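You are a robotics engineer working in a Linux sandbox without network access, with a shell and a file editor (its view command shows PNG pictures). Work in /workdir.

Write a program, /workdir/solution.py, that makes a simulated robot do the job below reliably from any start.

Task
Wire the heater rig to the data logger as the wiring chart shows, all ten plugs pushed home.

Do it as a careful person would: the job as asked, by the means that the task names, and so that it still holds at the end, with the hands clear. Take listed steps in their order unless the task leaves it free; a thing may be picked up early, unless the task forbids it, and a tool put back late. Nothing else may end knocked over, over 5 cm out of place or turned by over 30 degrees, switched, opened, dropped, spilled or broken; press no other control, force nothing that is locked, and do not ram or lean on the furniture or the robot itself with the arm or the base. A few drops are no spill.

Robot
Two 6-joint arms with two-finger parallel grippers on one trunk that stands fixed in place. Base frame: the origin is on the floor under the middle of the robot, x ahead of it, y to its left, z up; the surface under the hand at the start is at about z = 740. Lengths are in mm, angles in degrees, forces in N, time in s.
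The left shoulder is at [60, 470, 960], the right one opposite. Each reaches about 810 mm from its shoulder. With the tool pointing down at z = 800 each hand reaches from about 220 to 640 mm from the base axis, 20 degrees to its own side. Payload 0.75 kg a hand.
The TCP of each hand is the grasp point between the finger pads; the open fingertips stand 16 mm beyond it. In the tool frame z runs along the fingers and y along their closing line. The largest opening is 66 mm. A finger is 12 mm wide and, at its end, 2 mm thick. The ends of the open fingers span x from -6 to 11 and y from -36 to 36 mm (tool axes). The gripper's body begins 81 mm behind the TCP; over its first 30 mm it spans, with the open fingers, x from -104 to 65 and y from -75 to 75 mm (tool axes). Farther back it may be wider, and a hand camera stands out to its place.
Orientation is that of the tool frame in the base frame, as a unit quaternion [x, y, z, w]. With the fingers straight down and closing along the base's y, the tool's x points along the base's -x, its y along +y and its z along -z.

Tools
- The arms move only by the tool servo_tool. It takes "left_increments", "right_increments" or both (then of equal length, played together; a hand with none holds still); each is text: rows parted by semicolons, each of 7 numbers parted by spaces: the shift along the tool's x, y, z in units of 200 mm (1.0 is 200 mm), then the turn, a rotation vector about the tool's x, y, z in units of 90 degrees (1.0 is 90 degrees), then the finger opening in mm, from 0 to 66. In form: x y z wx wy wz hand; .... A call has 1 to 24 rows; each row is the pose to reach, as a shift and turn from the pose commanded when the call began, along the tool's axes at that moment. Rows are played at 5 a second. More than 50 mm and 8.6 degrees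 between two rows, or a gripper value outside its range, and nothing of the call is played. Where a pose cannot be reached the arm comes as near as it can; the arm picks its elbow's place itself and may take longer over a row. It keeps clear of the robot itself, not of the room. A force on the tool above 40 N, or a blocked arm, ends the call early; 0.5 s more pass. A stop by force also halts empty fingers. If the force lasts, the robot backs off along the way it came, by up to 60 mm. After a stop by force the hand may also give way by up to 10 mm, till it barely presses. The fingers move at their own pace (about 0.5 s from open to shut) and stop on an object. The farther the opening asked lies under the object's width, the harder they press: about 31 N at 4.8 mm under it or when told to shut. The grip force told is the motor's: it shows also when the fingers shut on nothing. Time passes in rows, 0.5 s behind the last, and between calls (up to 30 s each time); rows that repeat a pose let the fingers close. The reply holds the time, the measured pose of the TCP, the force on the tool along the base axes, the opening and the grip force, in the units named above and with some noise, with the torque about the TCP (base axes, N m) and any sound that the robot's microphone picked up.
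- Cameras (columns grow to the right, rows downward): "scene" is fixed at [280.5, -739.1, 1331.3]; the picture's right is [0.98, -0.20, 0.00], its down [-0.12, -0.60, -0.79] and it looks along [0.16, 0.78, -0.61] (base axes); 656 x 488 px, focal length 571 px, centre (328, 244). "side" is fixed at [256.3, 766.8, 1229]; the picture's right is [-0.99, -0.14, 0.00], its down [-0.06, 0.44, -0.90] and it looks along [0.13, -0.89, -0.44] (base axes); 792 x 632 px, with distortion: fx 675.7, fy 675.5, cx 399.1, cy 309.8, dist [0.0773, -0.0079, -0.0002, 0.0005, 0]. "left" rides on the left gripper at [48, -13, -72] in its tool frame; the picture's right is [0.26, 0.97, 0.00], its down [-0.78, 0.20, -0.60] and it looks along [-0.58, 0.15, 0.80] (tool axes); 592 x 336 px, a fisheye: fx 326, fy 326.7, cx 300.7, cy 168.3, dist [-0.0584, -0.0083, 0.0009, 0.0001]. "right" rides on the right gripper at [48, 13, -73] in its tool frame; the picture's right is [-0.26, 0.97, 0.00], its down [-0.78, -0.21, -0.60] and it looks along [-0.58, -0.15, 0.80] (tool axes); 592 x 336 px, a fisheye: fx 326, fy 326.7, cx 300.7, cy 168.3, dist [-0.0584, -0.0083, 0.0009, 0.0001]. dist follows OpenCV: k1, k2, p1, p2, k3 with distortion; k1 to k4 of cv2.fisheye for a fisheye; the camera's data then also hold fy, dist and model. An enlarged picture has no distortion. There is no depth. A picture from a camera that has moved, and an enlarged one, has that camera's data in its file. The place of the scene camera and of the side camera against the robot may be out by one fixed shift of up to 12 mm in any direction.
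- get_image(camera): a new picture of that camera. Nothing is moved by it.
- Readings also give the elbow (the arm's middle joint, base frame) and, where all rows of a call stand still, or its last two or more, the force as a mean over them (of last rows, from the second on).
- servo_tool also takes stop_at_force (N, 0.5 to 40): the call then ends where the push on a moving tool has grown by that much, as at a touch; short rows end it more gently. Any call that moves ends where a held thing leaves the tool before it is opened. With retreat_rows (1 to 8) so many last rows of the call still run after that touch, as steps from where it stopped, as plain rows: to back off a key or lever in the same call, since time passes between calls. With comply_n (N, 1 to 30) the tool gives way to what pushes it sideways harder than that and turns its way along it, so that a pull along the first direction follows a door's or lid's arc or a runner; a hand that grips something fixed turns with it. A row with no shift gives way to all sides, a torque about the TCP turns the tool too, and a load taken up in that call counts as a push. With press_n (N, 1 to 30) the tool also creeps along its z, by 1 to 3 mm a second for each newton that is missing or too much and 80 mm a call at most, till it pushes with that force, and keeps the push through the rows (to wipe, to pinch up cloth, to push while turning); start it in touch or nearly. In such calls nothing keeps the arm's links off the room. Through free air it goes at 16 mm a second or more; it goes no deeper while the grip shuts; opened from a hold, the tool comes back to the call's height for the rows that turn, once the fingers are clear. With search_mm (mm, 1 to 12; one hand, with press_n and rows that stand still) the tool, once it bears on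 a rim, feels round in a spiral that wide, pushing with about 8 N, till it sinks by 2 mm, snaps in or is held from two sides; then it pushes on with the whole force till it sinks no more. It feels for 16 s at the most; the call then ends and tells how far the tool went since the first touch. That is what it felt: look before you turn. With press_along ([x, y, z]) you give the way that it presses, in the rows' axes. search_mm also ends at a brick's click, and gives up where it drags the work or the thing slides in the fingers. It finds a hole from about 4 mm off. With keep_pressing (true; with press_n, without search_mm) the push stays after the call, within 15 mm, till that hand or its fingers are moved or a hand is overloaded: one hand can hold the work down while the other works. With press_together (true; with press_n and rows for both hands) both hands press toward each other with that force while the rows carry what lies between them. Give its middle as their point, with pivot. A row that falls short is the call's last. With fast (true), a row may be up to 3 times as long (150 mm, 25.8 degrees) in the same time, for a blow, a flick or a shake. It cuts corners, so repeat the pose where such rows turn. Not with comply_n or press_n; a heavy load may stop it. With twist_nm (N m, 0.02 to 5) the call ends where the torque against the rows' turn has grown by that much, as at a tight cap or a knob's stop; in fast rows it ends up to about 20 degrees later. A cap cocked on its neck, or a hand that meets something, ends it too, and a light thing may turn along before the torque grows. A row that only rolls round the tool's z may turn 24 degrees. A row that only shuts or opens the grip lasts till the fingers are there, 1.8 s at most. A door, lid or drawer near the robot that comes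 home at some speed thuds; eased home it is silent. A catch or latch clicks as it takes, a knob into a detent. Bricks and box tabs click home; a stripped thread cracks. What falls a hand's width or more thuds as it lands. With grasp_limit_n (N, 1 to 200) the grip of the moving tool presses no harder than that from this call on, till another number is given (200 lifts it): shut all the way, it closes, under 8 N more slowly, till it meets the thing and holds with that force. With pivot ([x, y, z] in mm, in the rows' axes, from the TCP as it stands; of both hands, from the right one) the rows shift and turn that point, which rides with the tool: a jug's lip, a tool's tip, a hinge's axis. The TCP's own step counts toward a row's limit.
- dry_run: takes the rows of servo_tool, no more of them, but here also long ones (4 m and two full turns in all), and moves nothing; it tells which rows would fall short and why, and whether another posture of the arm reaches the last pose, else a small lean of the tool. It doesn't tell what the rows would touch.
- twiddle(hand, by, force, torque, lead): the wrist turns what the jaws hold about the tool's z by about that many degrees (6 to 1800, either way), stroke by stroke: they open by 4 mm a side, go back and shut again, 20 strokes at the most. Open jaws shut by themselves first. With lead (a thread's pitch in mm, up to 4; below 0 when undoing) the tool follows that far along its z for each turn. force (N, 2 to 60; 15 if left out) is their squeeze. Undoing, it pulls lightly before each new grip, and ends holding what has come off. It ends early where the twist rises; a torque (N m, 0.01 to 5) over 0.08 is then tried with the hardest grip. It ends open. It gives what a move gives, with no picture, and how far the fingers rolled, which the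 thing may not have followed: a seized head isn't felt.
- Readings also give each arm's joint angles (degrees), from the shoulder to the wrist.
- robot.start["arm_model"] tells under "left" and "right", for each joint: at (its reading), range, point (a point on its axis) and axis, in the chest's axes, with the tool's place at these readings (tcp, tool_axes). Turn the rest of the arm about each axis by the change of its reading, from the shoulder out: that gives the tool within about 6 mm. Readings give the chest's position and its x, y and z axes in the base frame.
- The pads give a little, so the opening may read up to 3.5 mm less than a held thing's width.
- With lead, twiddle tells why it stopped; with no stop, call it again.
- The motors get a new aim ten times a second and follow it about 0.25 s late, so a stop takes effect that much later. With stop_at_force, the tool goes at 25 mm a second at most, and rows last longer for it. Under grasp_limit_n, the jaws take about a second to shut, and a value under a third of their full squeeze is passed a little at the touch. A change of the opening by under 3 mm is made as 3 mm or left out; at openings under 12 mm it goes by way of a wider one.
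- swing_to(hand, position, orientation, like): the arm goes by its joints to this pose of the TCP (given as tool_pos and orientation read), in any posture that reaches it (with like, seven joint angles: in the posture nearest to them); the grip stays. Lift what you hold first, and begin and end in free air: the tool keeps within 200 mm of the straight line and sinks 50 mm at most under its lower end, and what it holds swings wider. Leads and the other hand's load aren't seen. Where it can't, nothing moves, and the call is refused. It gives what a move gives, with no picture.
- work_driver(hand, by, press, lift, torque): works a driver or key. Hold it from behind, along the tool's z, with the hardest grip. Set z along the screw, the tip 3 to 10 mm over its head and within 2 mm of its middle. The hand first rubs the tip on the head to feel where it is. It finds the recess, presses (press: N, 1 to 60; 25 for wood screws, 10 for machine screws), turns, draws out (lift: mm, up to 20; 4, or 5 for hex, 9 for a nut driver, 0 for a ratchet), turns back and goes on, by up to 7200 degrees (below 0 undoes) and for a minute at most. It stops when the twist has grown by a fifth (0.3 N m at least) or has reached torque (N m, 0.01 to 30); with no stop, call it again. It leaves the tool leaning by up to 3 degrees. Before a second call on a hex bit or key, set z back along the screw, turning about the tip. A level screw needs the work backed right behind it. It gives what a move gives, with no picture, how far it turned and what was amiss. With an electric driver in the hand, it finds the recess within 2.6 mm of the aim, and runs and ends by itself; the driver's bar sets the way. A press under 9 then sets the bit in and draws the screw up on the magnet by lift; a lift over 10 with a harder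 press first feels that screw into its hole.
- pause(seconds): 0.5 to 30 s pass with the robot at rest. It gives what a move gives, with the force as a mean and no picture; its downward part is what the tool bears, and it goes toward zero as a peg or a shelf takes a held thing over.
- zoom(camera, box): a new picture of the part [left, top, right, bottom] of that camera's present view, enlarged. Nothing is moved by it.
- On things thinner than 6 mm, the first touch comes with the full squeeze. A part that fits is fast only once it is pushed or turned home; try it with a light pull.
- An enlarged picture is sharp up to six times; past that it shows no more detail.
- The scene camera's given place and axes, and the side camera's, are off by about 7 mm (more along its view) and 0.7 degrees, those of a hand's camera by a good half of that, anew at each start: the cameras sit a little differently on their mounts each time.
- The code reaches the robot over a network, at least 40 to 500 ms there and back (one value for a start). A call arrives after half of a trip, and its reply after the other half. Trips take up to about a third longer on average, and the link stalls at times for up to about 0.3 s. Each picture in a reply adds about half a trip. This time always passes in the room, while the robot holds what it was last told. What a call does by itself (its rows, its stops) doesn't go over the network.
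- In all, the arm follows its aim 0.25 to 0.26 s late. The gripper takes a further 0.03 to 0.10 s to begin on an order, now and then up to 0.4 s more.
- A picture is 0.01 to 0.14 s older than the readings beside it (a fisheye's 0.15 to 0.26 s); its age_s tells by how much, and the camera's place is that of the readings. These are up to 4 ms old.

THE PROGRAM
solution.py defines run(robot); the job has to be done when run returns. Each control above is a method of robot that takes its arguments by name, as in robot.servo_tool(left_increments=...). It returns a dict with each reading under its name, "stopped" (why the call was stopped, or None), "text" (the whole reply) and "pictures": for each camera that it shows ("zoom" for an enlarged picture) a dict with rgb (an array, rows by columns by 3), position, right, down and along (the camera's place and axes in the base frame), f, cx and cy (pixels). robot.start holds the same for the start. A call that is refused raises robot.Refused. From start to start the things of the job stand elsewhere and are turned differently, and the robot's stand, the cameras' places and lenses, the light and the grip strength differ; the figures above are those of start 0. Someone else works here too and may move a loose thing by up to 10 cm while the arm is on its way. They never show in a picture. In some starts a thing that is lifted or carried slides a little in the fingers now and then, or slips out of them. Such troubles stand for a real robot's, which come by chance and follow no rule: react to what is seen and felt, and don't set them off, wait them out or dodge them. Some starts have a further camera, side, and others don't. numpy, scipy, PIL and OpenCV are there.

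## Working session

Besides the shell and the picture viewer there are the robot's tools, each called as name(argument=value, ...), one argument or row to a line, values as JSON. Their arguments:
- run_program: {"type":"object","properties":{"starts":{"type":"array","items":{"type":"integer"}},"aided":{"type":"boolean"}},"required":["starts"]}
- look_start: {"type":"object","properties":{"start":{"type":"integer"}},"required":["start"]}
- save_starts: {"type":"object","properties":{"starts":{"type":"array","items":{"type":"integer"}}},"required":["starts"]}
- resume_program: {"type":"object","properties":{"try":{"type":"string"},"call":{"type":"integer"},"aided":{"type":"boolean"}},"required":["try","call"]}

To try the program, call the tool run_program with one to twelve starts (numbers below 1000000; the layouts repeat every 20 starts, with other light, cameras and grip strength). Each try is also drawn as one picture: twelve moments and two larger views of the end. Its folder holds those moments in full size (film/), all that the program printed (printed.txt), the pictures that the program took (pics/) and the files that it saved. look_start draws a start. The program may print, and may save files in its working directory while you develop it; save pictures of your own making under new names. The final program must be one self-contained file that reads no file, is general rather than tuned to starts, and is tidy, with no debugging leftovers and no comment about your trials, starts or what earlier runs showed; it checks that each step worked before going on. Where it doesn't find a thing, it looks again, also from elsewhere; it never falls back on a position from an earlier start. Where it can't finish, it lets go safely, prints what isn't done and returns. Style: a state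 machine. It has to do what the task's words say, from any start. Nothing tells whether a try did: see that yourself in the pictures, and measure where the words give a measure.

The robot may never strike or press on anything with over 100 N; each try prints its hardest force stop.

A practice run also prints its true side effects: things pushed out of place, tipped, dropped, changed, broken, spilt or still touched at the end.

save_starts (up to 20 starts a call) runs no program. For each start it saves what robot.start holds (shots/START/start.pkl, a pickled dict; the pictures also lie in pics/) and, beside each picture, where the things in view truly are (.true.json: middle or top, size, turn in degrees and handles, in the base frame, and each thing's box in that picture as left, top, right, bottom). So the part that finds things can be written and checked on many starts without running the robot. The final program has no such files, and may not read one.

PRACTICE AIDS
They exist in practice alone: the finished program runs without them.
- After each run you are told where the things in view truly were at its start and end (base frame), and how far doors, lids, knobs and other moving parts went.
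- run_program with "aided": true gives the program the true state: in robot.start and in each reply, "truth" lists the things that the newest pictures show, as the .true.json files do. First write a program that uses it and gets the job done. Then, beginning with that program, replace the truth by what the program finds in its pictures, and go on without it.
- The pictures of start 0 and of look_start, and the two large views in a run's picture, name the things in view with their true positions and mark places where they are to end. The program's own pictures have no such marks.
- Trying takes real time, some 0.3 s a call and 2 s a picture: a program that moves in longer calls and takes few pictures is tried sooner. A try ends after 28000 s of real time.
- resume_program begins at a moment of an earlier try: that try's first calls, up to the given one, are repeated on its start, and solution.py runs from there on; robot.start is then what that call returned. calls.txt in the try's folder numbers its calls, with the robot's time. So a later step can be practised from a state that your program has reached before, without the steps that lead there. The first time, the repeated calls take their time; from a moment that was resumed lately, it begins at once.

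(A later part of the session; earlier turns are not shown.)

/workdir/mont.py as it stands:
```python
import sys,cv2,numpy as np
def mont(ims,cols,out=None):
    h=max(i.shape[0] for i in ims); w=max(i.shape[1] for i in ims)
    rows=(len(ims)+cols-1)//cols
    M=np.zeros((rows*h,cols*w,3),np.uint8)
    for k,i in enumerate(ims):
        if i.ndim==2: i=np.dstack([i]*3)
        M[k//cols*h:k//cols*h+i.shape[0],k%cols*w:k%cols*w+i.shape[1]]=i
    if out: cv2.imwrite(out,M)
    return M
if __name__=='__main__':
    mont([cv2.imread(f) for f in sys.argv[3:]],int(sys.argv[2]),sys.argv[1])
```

View /workdir/v/a.png

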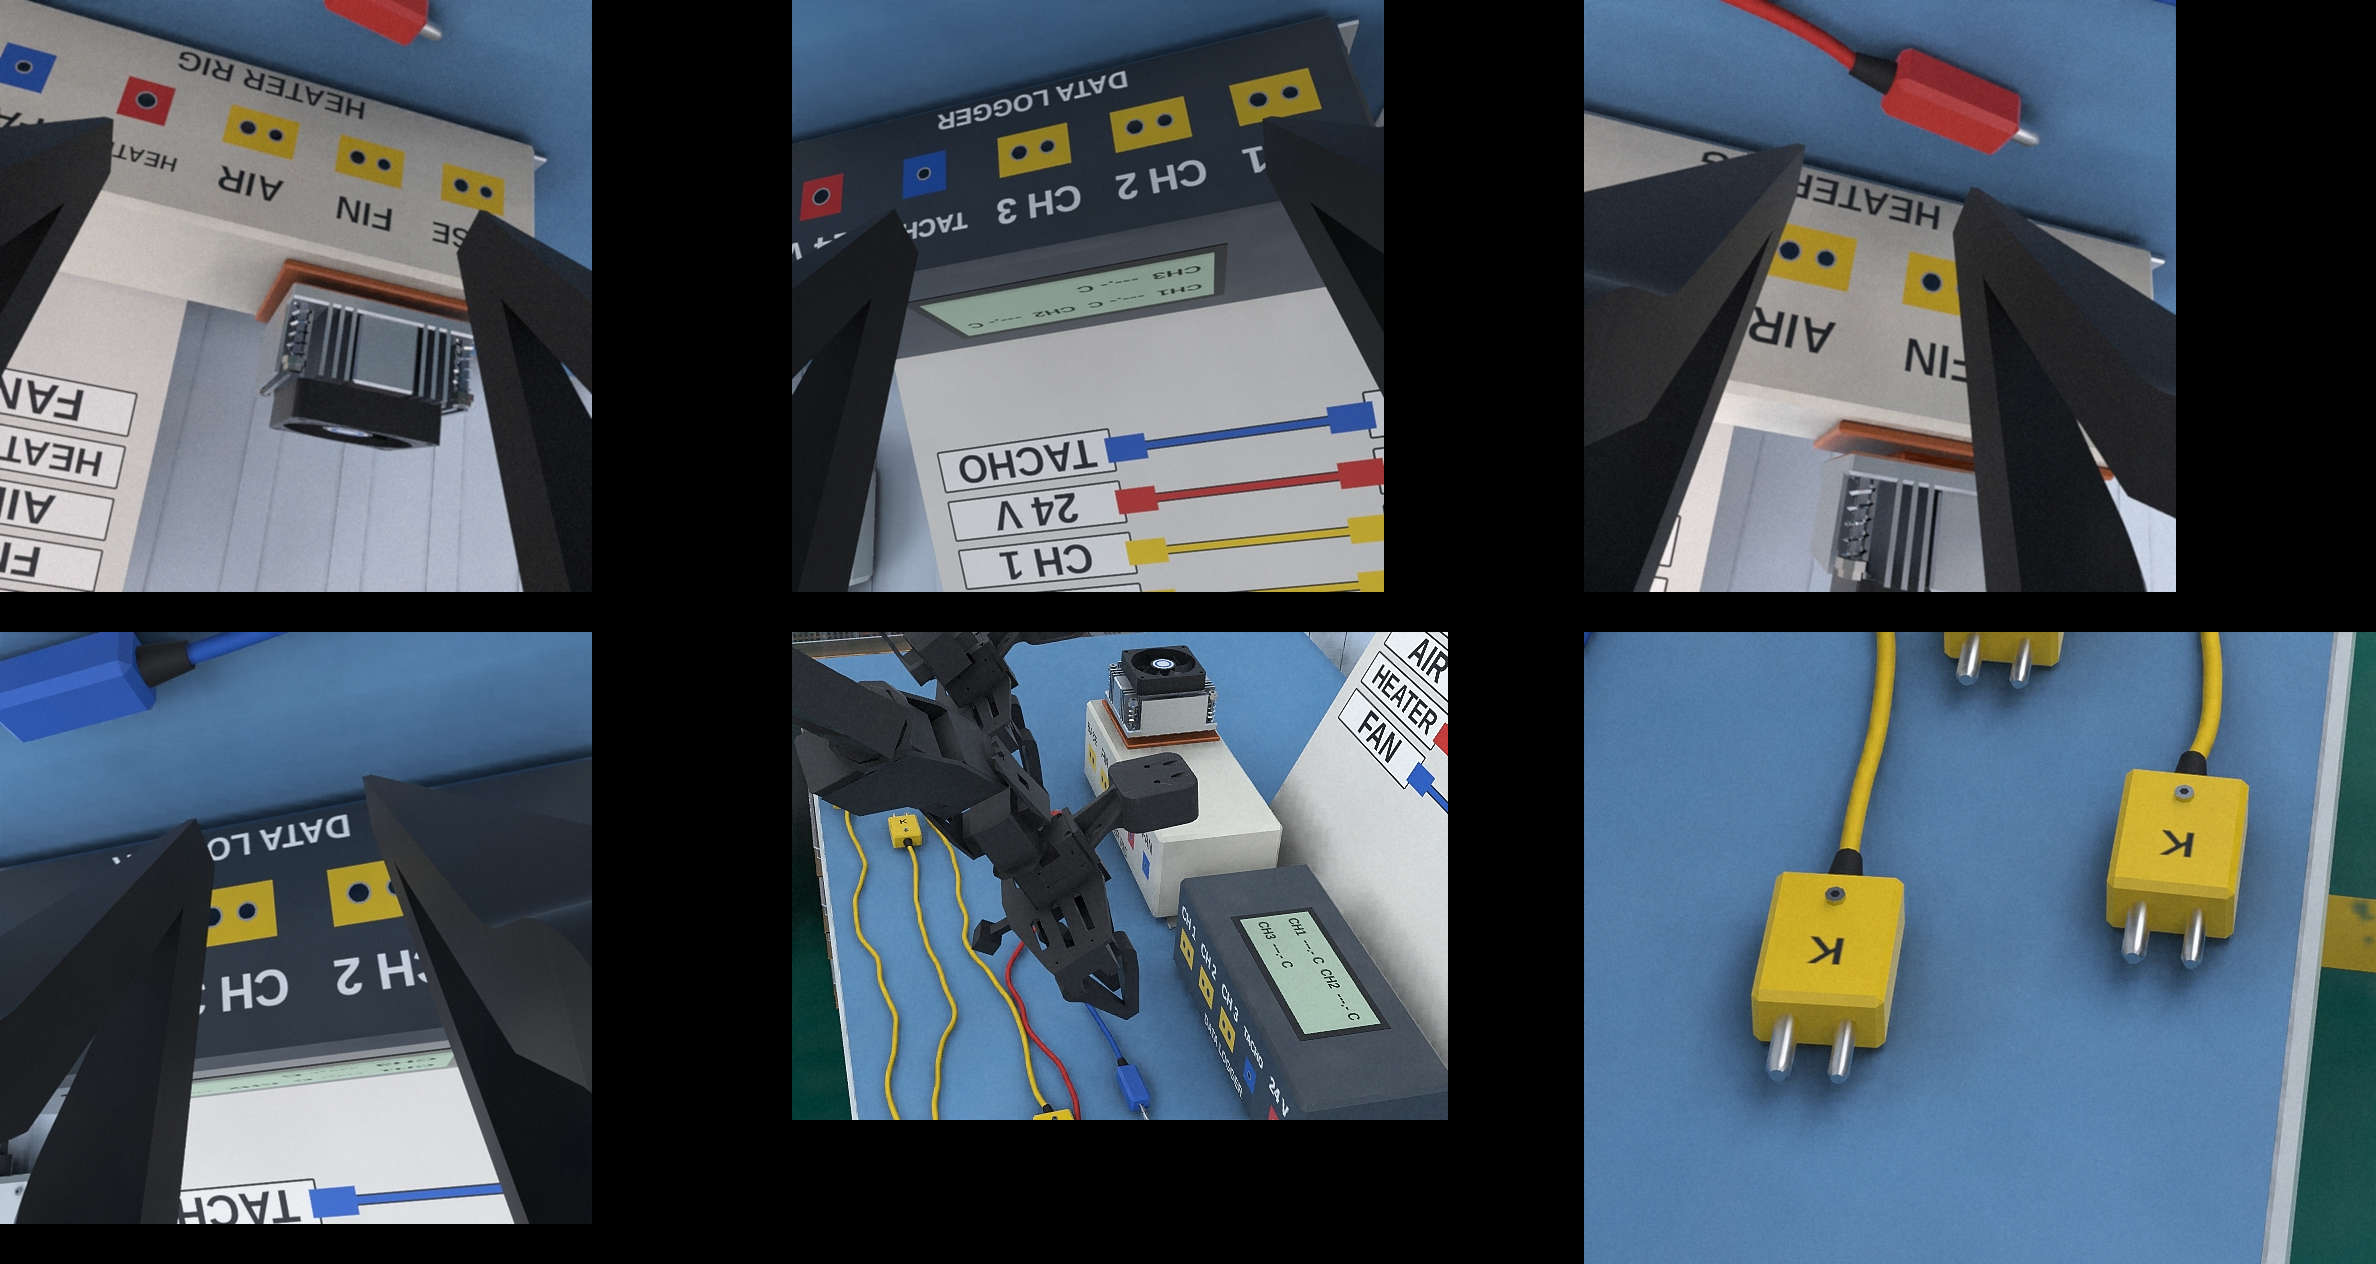

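View /workdir/runs/002_start0/film.png

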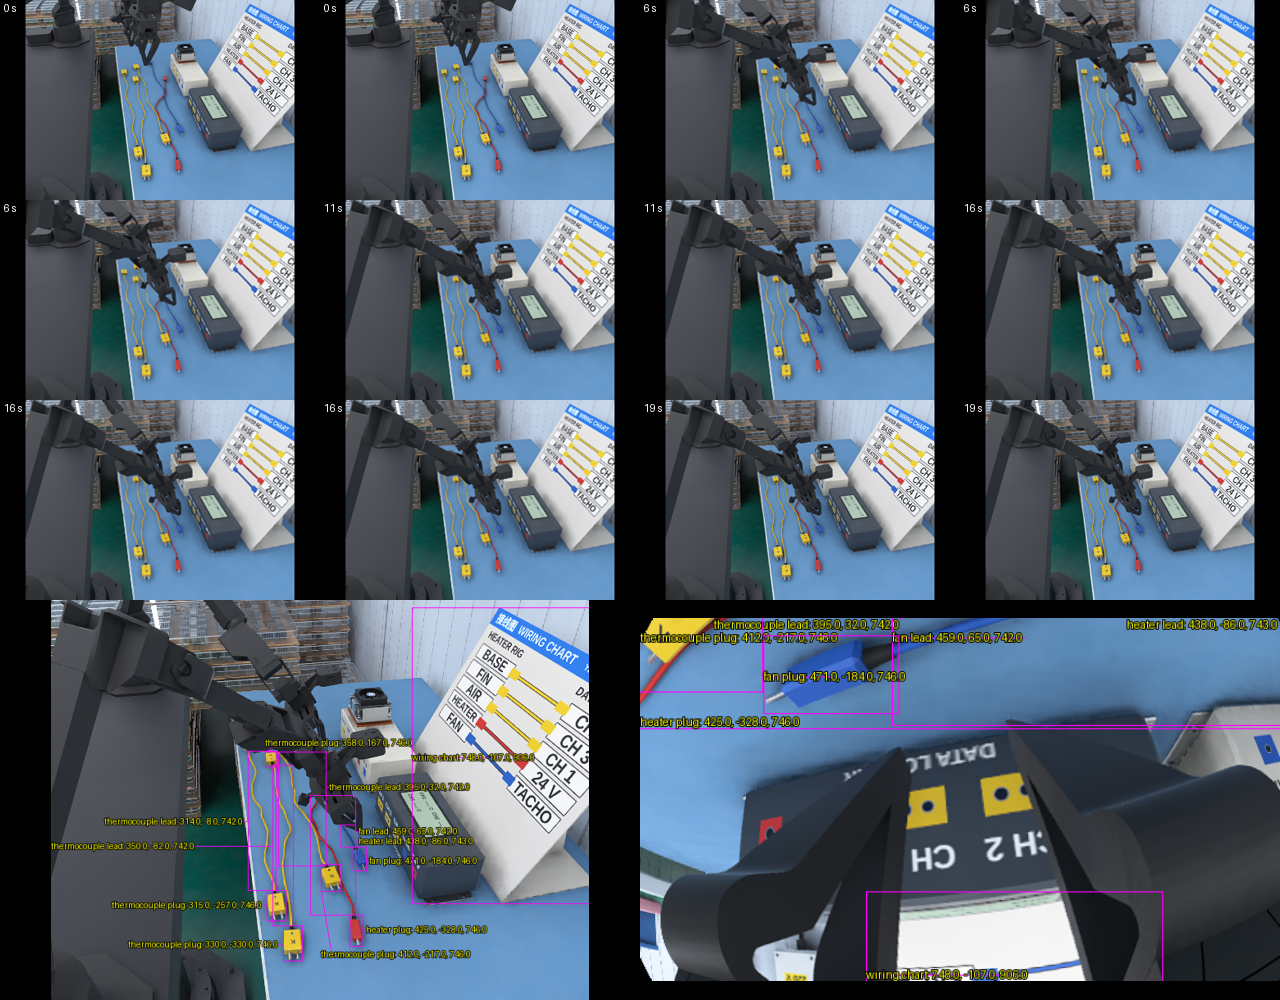

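```bash
cd /workdir; cat > dev.py <<'E'
import json,glob,pickle,cv2,numpy as np
from scipy.spatial.transform import Rotation as Rot
from scipy.optimize import least_squares
from mont import mont
np.set_printoptions(precision=2,suppress=True,linewidth=170)
def load(png):
    d=json.load(open(png[:-4]+'.json')); d['rgb']=cv2.imread(png)[:,:,::-1].copy(); return d
E
cat > solution.py <<'E'
import numpy as np, time, pickle, os
from scipy.spatial.transform import Rotation as Rot
def pose(r,h): return np.array(r[h+'_tool_pos'],float), Rot.from_quat(r[h+'_orientation'])
def aim(yaw,tilt,roll=0):
    return Rot.from_euler('z',yaw,degrees=True)*Rot.from_euler('x',roll,degrees=True)*Rot.from_euler('y',180-tilt,degrees=True)
def run(robot):
    r=robot.start
    cmd={h:pose(r,h) for h in('left','right')}
    log=[]
    def go(h,p,R,gap,hold=2,**k):
        p0,R0=cmd[h]; p=np.array(p,float)
        d=R0.inv().apply(p-p0); w=(R0.inv()*R).as_rotvec(degrees=True)
        n=int(max(1,np.ceil(np.linalg.norm(d)/30),np.ceil(np.linalg.norm(w)/7)))
        rows=[np.r_[d*i/n/200,w*i/n/90,gap] for i in range(1,n+1)]; rows+=[rows[-1]]*hold
        r=robot.servo_tool(**{h+'_increments':';'.join(' '.join('%.5f'%v for v in x) for x in rows)},**k)
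        cmd[h]=(p,R); q,Q=pose(r,h)
        print(h,'err',np.round(q-p,1),np.round((Q*R.inv()).as_rotvec(degrees=True),2),r[h+'_wrist_force'],r['stopped'])
        return r
    go('left',[330,330,1000],aim(0,0),66); go('right',[330,-330,1000],aim(0,0),66)
    for c in ('scene','side'):
        z=robot.get_image(camera=c); p=z['pictures'][c]
        for P in ([540,130],[540,-150],[400,230],[400,-270]):
            v=np.array([P[0],P[1],760])-p['position']; u=p['cx']+p['f']*(v@p['right'])/(v@p['along']); w=p['cy']+p['f']*(v@p['down'])/(v@p['along'])
            s=p['f']*150/(v@p['along']); H,W=p['rgb'].shape[:2]
            try:
                z=robot.zoom(camera=c,box=[int(max(0,u-s)),int(max(0,w-s*.75)),int(min(W,u+s)),int(min(H,w+s*.75))]); log.append((c,z,None))
            except robot.Refused as e: print(e)
    rng=np.random.default_rng(1)
    for h,s in(('left',1),('right',-1)):
        for p,a in [([380,140,920],(0,0)),([430,140,900],(0,10)),([400,60,880],(15,10)),([400,240,880],(-25,10)),([330,300,900],(-40,10)),([420,140,850],(0,20)),([440,120,840],(0,40)),([440,180,830],(0,30,15)),([440,100,830],(0,30,-15)),([380,0,880],(45,10)),([350,100,950],(70,0)),([350,200,850],(90,25)),([400,250,830],(90,25)),([400,150,900],(45,0)),([380,140,920],(0,0))]:
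            a=list(a)+[0]
            r=go(h,[p[0],p[1]*s,p[2]],aim(a[0]*s,a[1],a[2]*s),66)
            z=robot.zoom(camera=h,box=[128,0,464,336]); log.append((h,z,r))
            z=robot.get_image(camera=h); log.append((h,z,r))
        go(h,[330,330*s,1000],aim(0,0),66)
    z=robot.zoom(camera='left',box=[0,0,592,336]);print(z['text'],z['pictures']['zoom']['rgb'].shape,z['pictures']['zoom']['f'])
    z=robot.zoom(camera='left',box=[0,0,200,100]);print(z['text'],z['pictures']['zoom']['rgb'].shape,z['pictures']['zoom']['f'])
    z=robot.zoom(camera='left',box=[200,0,400,60]);print(z['text'],z['pictures']['zoom']['rgb'].shape,z['pictures']['zoom']['f'])
    pickle.dump((robot.start,log),open('log.pkl','wb'))
E
```

```text
(no output)
```

run_program(
  starts=[0,9],
  aided=true,
)

```text
start 0: the program ran to its end; ended at 80 s after 107 calls; force stops 0; side effects: none; picture: runs/003_start0/film.png
truly, at the start (base frame, mm): thermocouple lead middle [314.0, -8.0, 742.0]; thermocouple plug middle [312.0, 242.0, 746.0], turned 0.0 degrees; thermocouple plug middle [315.0, -257.0, 746.0], turned -180.0 degrees; thermocouple lead middle [350.0, -82.0, 742.0]; thermocouple plug middle [358.0, 167.0, 746.0], turned 1.0 degrees; thermocouple plug middle [330.0, -330.0, 746.0], turned 175.0 degrees; thermocouple lead middle [395.0, 32.0, 742.0]; thermocouple plug middle [375.0, 280.0, 746.0], turned 4.0 degrees; thermocouple plug middle [412.0, -217.0, 746.0], turned -176.0 degrees; heater lead middle [438.0, -86.0, 743.0]; heater plug middle [491.0, 147.0, 746.0], turned -10.0 degrees; heater plug middle [425.0, -328.0, 746.0], turned 173.0 degrees; fan lead middle [459.0, 65.0, 742.0]; fan plug middle [450.0, 315.0, 746.0], turned 2.0 degrees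; fan plug middle [471.0, -184.0, 746.0], turned -178.0 degrees
truly, at the end (base frame, mm): thermocouple lead middle [314.0, -8.0, 742.0]; thermocouple plug middle [312.0, 242.0, 746.0], turned 0.0 degrees; thermocouple plug middle [315.0, -257.0, 746.0], turned -180.0 degrees; thermocouple lead middle [350.0, -82.0, 742.0]; thermocouple plug middle [358.0, 167.0, 746.0], turned 1.0 degrees; thermocouple plug middle [330.0, -330.0, 746.0], turned 175.0 degrees; thermocouple lead middle [395.0, 32.0, 742.0]; thermocouple plug middle [375.0, 280.0, 746.0], turned 4.0 degrees; thermocouple plug middle [412.0, -217.0, 746.0], turned -176.0 degrees; heater lead middle [438.0, -86.0, 743.0]; heater plug middle [491.0, 147.0, 746.0], turned -10.0 degrees; heater plug middle [425.0, -328.0, 746.0], turned 173.0 degrees; fan lead middle [459.0, 65.0, 742.0]; fan plug middle [450.0, 315.0, 746.0], turned 2.0 degrees; fan plug middle [471.0, -184.0, 746.0], turned -178.0 degrees; antistatic foam pad middle [370.0, -720.0, 810.0]
0.34  0.34 -0.  ] [4.0, -2.7, 0.6] None
right err [ 0.3  2.4 -0.9] [0.   0.34 0.  ] [5.0, 2.9, 1.9] None
left err [-1.   1.6  2.8] [-0.34  0.   -0.  ] [-6.1, 5.1, -0.5] None
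left err [-4.3 -0.5  2.3] [-0.19  0.36 -0.48] [-5.3, 4.9, -0.5] None
left err [-1.1  1.2  2.3] [-0.15  0.03 -0.13] [-4.5, 7.3, -0.5] None
left err [ 0.  -2.6 -3.7] [-0.15  0.52  0.16] [4.4, -4.5, -1.6] None
left err [-0.1 -3.3 -1. ] [-0.55 -0.06  0.15] [4.9, -2.8, -1.3] None
left err [-1.1  2.2  3.1] [-0.04  0.19  0.23] [-3.2, 4.7, 1.0] None
left err [ 2.9 -1.3  7.5] [-0.66 -0.24  0.13] [-0.1, 0.2, 2.5] None
left err [-2.  -1.4  1.8] [-0.51 -0.26  0.04] [-3.2, 4.1, 1.0] None
left err [-2.6 -2.8 -3.7] [ 0.18  0.3  -0.21] [3.1, -3.8, -2.0] None
left err [2.6 1.6 2.3] [ 0.02 -0.18  0.09] [-5.9, 12.4, -0.8] None
left err [-0.9 -1.3 -5.3] [ 0.24  0.45 -0.62] [5.4, -8.0, 0.7] None
left err [ 1.  -3.7  5.4] [-1.09 -0.68 -0.32] [1.4, -1.4, 1.9] None
left err [ 1.  -3.7  5.4] [-1.   -0.76  0.41] [0.0, -0.1, 1.8] None
left err [-0.9  2.9 -6.8] [0.67 0.77 0.28] [-0.7, 0.8, -3.6] None
left err [ 0.5  2.3 -7.8] [0.57 0.92 0.69] [1.7, -1.2, -3.2] None
left err [ 0.6 -2.8 -0.8] [-0.46  0.23  0.23] [3.5, -3.5, 0.8] None
right err [ 1.3 -2.   0.2] [-0.11  0.23 -0.23] [-4.9, -4.9, -1.0] None
right err [-3.6  1.6 -0.5] [-0.13  0.24  0.22] [-5.5, -4.3, -0.8] None
right err [ 0.5 -1.1  0.1] [-0.64  0.02 -0.05] [-4.4, -5.5, -0.4] None
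right err [-0.2  2.5 -3.1] [-0.43  0.5  -0.21] [4.9, 3.7, -1.2] None
right err [ 0.1  2.2 -0.6] [-0.12  0.06  0.03] [3.5, 3.7, -1.3] None
right err [ 0.6 -3.8  0.3] [ 0.02 -0.15 -0.11] [-3.6, -5.7, 0.4] None
right err [ 4.6 -0.2  4.8] [ 0.34 -0.35 -0.61] [0.1, 1.2, 1.5] None
right err [-1.6  0.3  1. ] [ 0.23 -0.02  0.09] [-4.8, -5.2, 1.3] None
right err [-0.8  2.7 -3.3] [-0.4  -0.05  0.1 ] [2.6, 4.6, -2.3] None
right err [ 3.3 -2.  -0.8] [-0.55  0.04 -0.13] [-7.3, -12.4, -1.4] None
right err [ 0.9  2.5 -6.7] [-0.6   0.14  0.52] [4.9, 5.5, -0.4] None
right err [1.9 2.8 4.4] [ 0.84 -0.58  0.38] [0.8, 0.4, 2.8] None
right err [0.4 3.4 2.9] [ 0.5  -0.54 -0.21] [-0.2, 0.4, 2.1] None
right err [-0.9 -2.3 -7.6] [-0.78  0.82 -0.43] [-0.7, -1.2, -1.4] None
right err [ 0.8 -3.1 -8.5] [-1.03  0.92 -0.57] [1.5, 1.7, -1.7] None
right err [ 1.   3.1 -1. ] [ 0.11  0.34 -0.11] [4.4, 3.4, 0.7] None
0.42 times; it has an f, cx and cy of its own (592, 592, 3) 138.0
0.94 times; it has an f, cx and cy of its own (592, 592, 3) 307.8
2.52 times; it has an f, cx and cy of its own (592, 592, 3) 821.5

start 9: the program ran to its end; ended at 104 s after 107 calls; force stops 0; side effects: none; picture: runs/003_start9/film.png
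truly, at the start (base frame, mm): thermocouple lead middle [279.0, 6.0, 742.0]; thermocouple plug middle [286.0, 255.0, 746.0], turned -1.0 degrees; thermocouple plug middle [273.0, -243.0, 746.0], turned 178.0 degrees; thermocouple lead middle [317.0, -113.0, 742.0]; thermocouple plug middle [322.0, 136.0, 746.0], turned -1.0 degrees; thermocouple plug middle [315.0, -363.0, 746.0], turned 179.0 degrees; thermocouple lead middle [343.0, 33.0, 742.0]; thermocouple plug middle [342.0, 283.0, 746.0], turned 0.0 degrees; thermocouple plug middle [342.0, -216.0, 746.0], turned -180.0 degrees; heater lead middle [440.0, -129.0, 742.0]; heater plug middle [453.0, 118.0, 746.0], turned -3.0 degrees; heater plug middle [431.0, -377.0, 746.0], turned 177.0 degrees; fan lead middle [468.0, 77.0, 742.0]; fan plug middle [485.0, 326.0, 746.0], turned -4.0 degrees; fan plug middle [454.0, -173.0, 746.0], turned 177.0 degrees; wiring chart middle [703.0, 17.0, 906.0], turned -93.0 degrees
truly, at the end (base frame, mm): thermocouple lead middle [279.0, 6.0, 742.0]; thermocouple plug middle [286.0, 255.0, 746.0], turned -1.0 degrees; thermocouple plug middle [273.0, -243.0, 746.0], turned 178.0 degrees; thermocouple lead middle [317.0, -113.0, 742.0]; thermocouple plug middle [322.0, 136.0, 746.0], turned -1.0 degrees; thermocouple plug middle [315.0, -363.0, 746.0], turned 179.0 degrees; thermocouple lead middle [343.0, 33.0, 742.0]; thermocouple plug middle [342.0, 283.0, 746.0], turned 0.0 degrees; thermocouple plug middle [342.0, -216.0, 746.0], turned -180.0 degrees; heater lead middle [440.0, -129.0, 742.0]; heater plug middle [453.0, 118.0, 746.0], turned -3.0 degrees; heater plug middle [431.0, -377.0, 746.0], turned 177.0 degrees; fan lead middle [468.0, 77.0, 742.0];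 fan plug middle [485.0, 326.0, 746.0], turned -4.0 degrees; fan plug middle [454.0, -173.0, 746.0], turned 177.0 degrees; antistatic foam pad middle [320.0, -720.0, 810.0]
 err [ 1.4 -1.1  0.5] [-0.23  0.23  0.23] [4.1, -3.5, 2.1] None
right err [-1.5  1.7  0. ] [ 0.23  0.11 -0.11] [3.4, 2.8, 0.9] None
left err [0.5 3.3 0.8] [-0.23  0.11 -0.  ] [-5.1, 4.4, 0.2] None
left err [-3.5  0.9  3.8] [-0.2   0.13 -0.36] [-4.4, 4.3, 0.0] None
left err [1.1 1.9 4.6] [-0.29  0.24 -0.26] [-4.8, 7.2, -0.6] None
left err [-0.8 -1.9 -3.7] [-0.3   0.43  0.26] [4.6, -4.1, -2.1] None
left err [ 1.4 -3.4 -2.1] [-0.49  0.04 -0.07] [3.6, -2.4, -0.9] None
left err [-1.   1.4  0.8] [-0.06  0.19  0.34] [-4.5, 6.4, 1.9] None
left err [ 2.9 -1.3  6.8] [-0.73 -0.35  0.34] [1.4, -1.2, 1.7] None
left err [-4.9 -3.2  1.5] [-0.45  0.23 -0.12] [-4.9, 4.9, 0.8] None
left err [-2.  -1.5 -2.2] [ 0.38  0.26 -0.51] [3.2, -4.5, -2.5] None
left err [4.2 1.1 1.4] [ 0.07 -0.28  0.08] [-0.4, 0.5, 1.7] None
left err [ 3.1 -2.9 -7.6] [ 0.5   0.49 -0.36] [4.9, -7.7, -0.7] None
left err [ 1.1 -5.   8.6] [-1.24 -0.47 -0.52] [0.8, -0.7, 2.4] None
left err [ 1.8 -3.6  5. ] [-1.25 -0.59  0.04] [0.1, -1.3, 2.1] None
left err [-0.8  3.  -8.1] [0.63 0.88 0.54] [0.6, 0.1, -2.7] None
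left err [ 2.6  1.9 -6. ] [0.11 0.46 0.57] [4.9, -4.6, -0.9] None
left err [-0.1 -4.   0.7] [-0.57  0.11  0.23] [4.2, -3.2, 0.3] None
right err [-0.7 -0.8  1.3] [0. 0. 0.] [-5.8, -5.4, -0.3] None
right err [-2.5  0.4  0.8] [-0.14  0.48  0.33] [-4.8, -5.8, 0.4] None
right err [-2.1 -2.6 -1.3] [0.04 0.16 0.24] [-4.4, -7.6, -0.1] None
right err [-0.8  3.  -3.1] [-0.25  0.66  0.04] [1.7, 3.2, -2.2] None
right err [ 2.2  2.8 -2.9] [ 0.38  0.38 -0.07] [4.9, 3.3, -1.3] None
right err [-0.5 -2.  -0.1] [-0.04  0.19  0.23] [-3.5, -4.6, 0.2] None
right err [5.1 0.2 5. ] [ 0.33 -0.39 -0.24] [0.1, 1.3, 2.1] None
right err [-0.8  1.1  1.7] [ 0.18 -0.06 -0.16] [-4.0, -4.7, 0.8] None
right err [-0.5  2.5 -4.1] [-0.71  0.17  0.4 ] [2.4, 4.1, -2.3] None
right err [ 2.4 -0.1 -0.6] [-0.3   0.06 -0.01] [-6.3, -11.4, -0.4] None
right err [ 0.4  4.5 -6.3] [-0.75  0.53  0.36] [5.8, 7.4, -0.5] None
right err [2.9 4.5 5.3] [ 1.   -0.42  0.34] [0.5, 0.8, 0.9] None
right err [1.3 4.1 4.3] [ 0.76 -0.48 -0.31] [0.1, 0.4, 1.6] None
right err [-1.6 -2.6 -7.4] [-1.01  1.16 -0.43] [-0.3, -0.6, -3.0] None
right err [ 2.1 -0.8 -6.7] [-0.46  0.57 -0.69] [6.3, 5.4, -1.2] None
right err [ 0.5  1.9 -2.6] [ 0.46  0.11 -0.11] [5.4, 3.5, 1.0] None
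0.42 times; it has an f, cx and cy of its own (592, 592, 3) 138.0
0.94 times; it has an f, cx and cy of its own (592, 592, 3) 307.8
2.52 times; it has an f, cx and cy of its own (592, 592, 3) 821.5
```

```bash
cd /workdir; cat > t.py <<'E'
from dev import *
st,log=pickle.load(open('runs/003_start9/log.pkl','rb'))
ims=[list(z['pictures'].values())[0]['rgb'][:,:,::-1] for c,z,r in log]
mont(ims[:4],2,'v/a.png')
mont([cv2.resize(i,(296,296),interpolation=cv2.INTER_AREA) for i in ims[8::2]],6,'v/b.png')
E
python3 t.py
```

```text
(no output)
```

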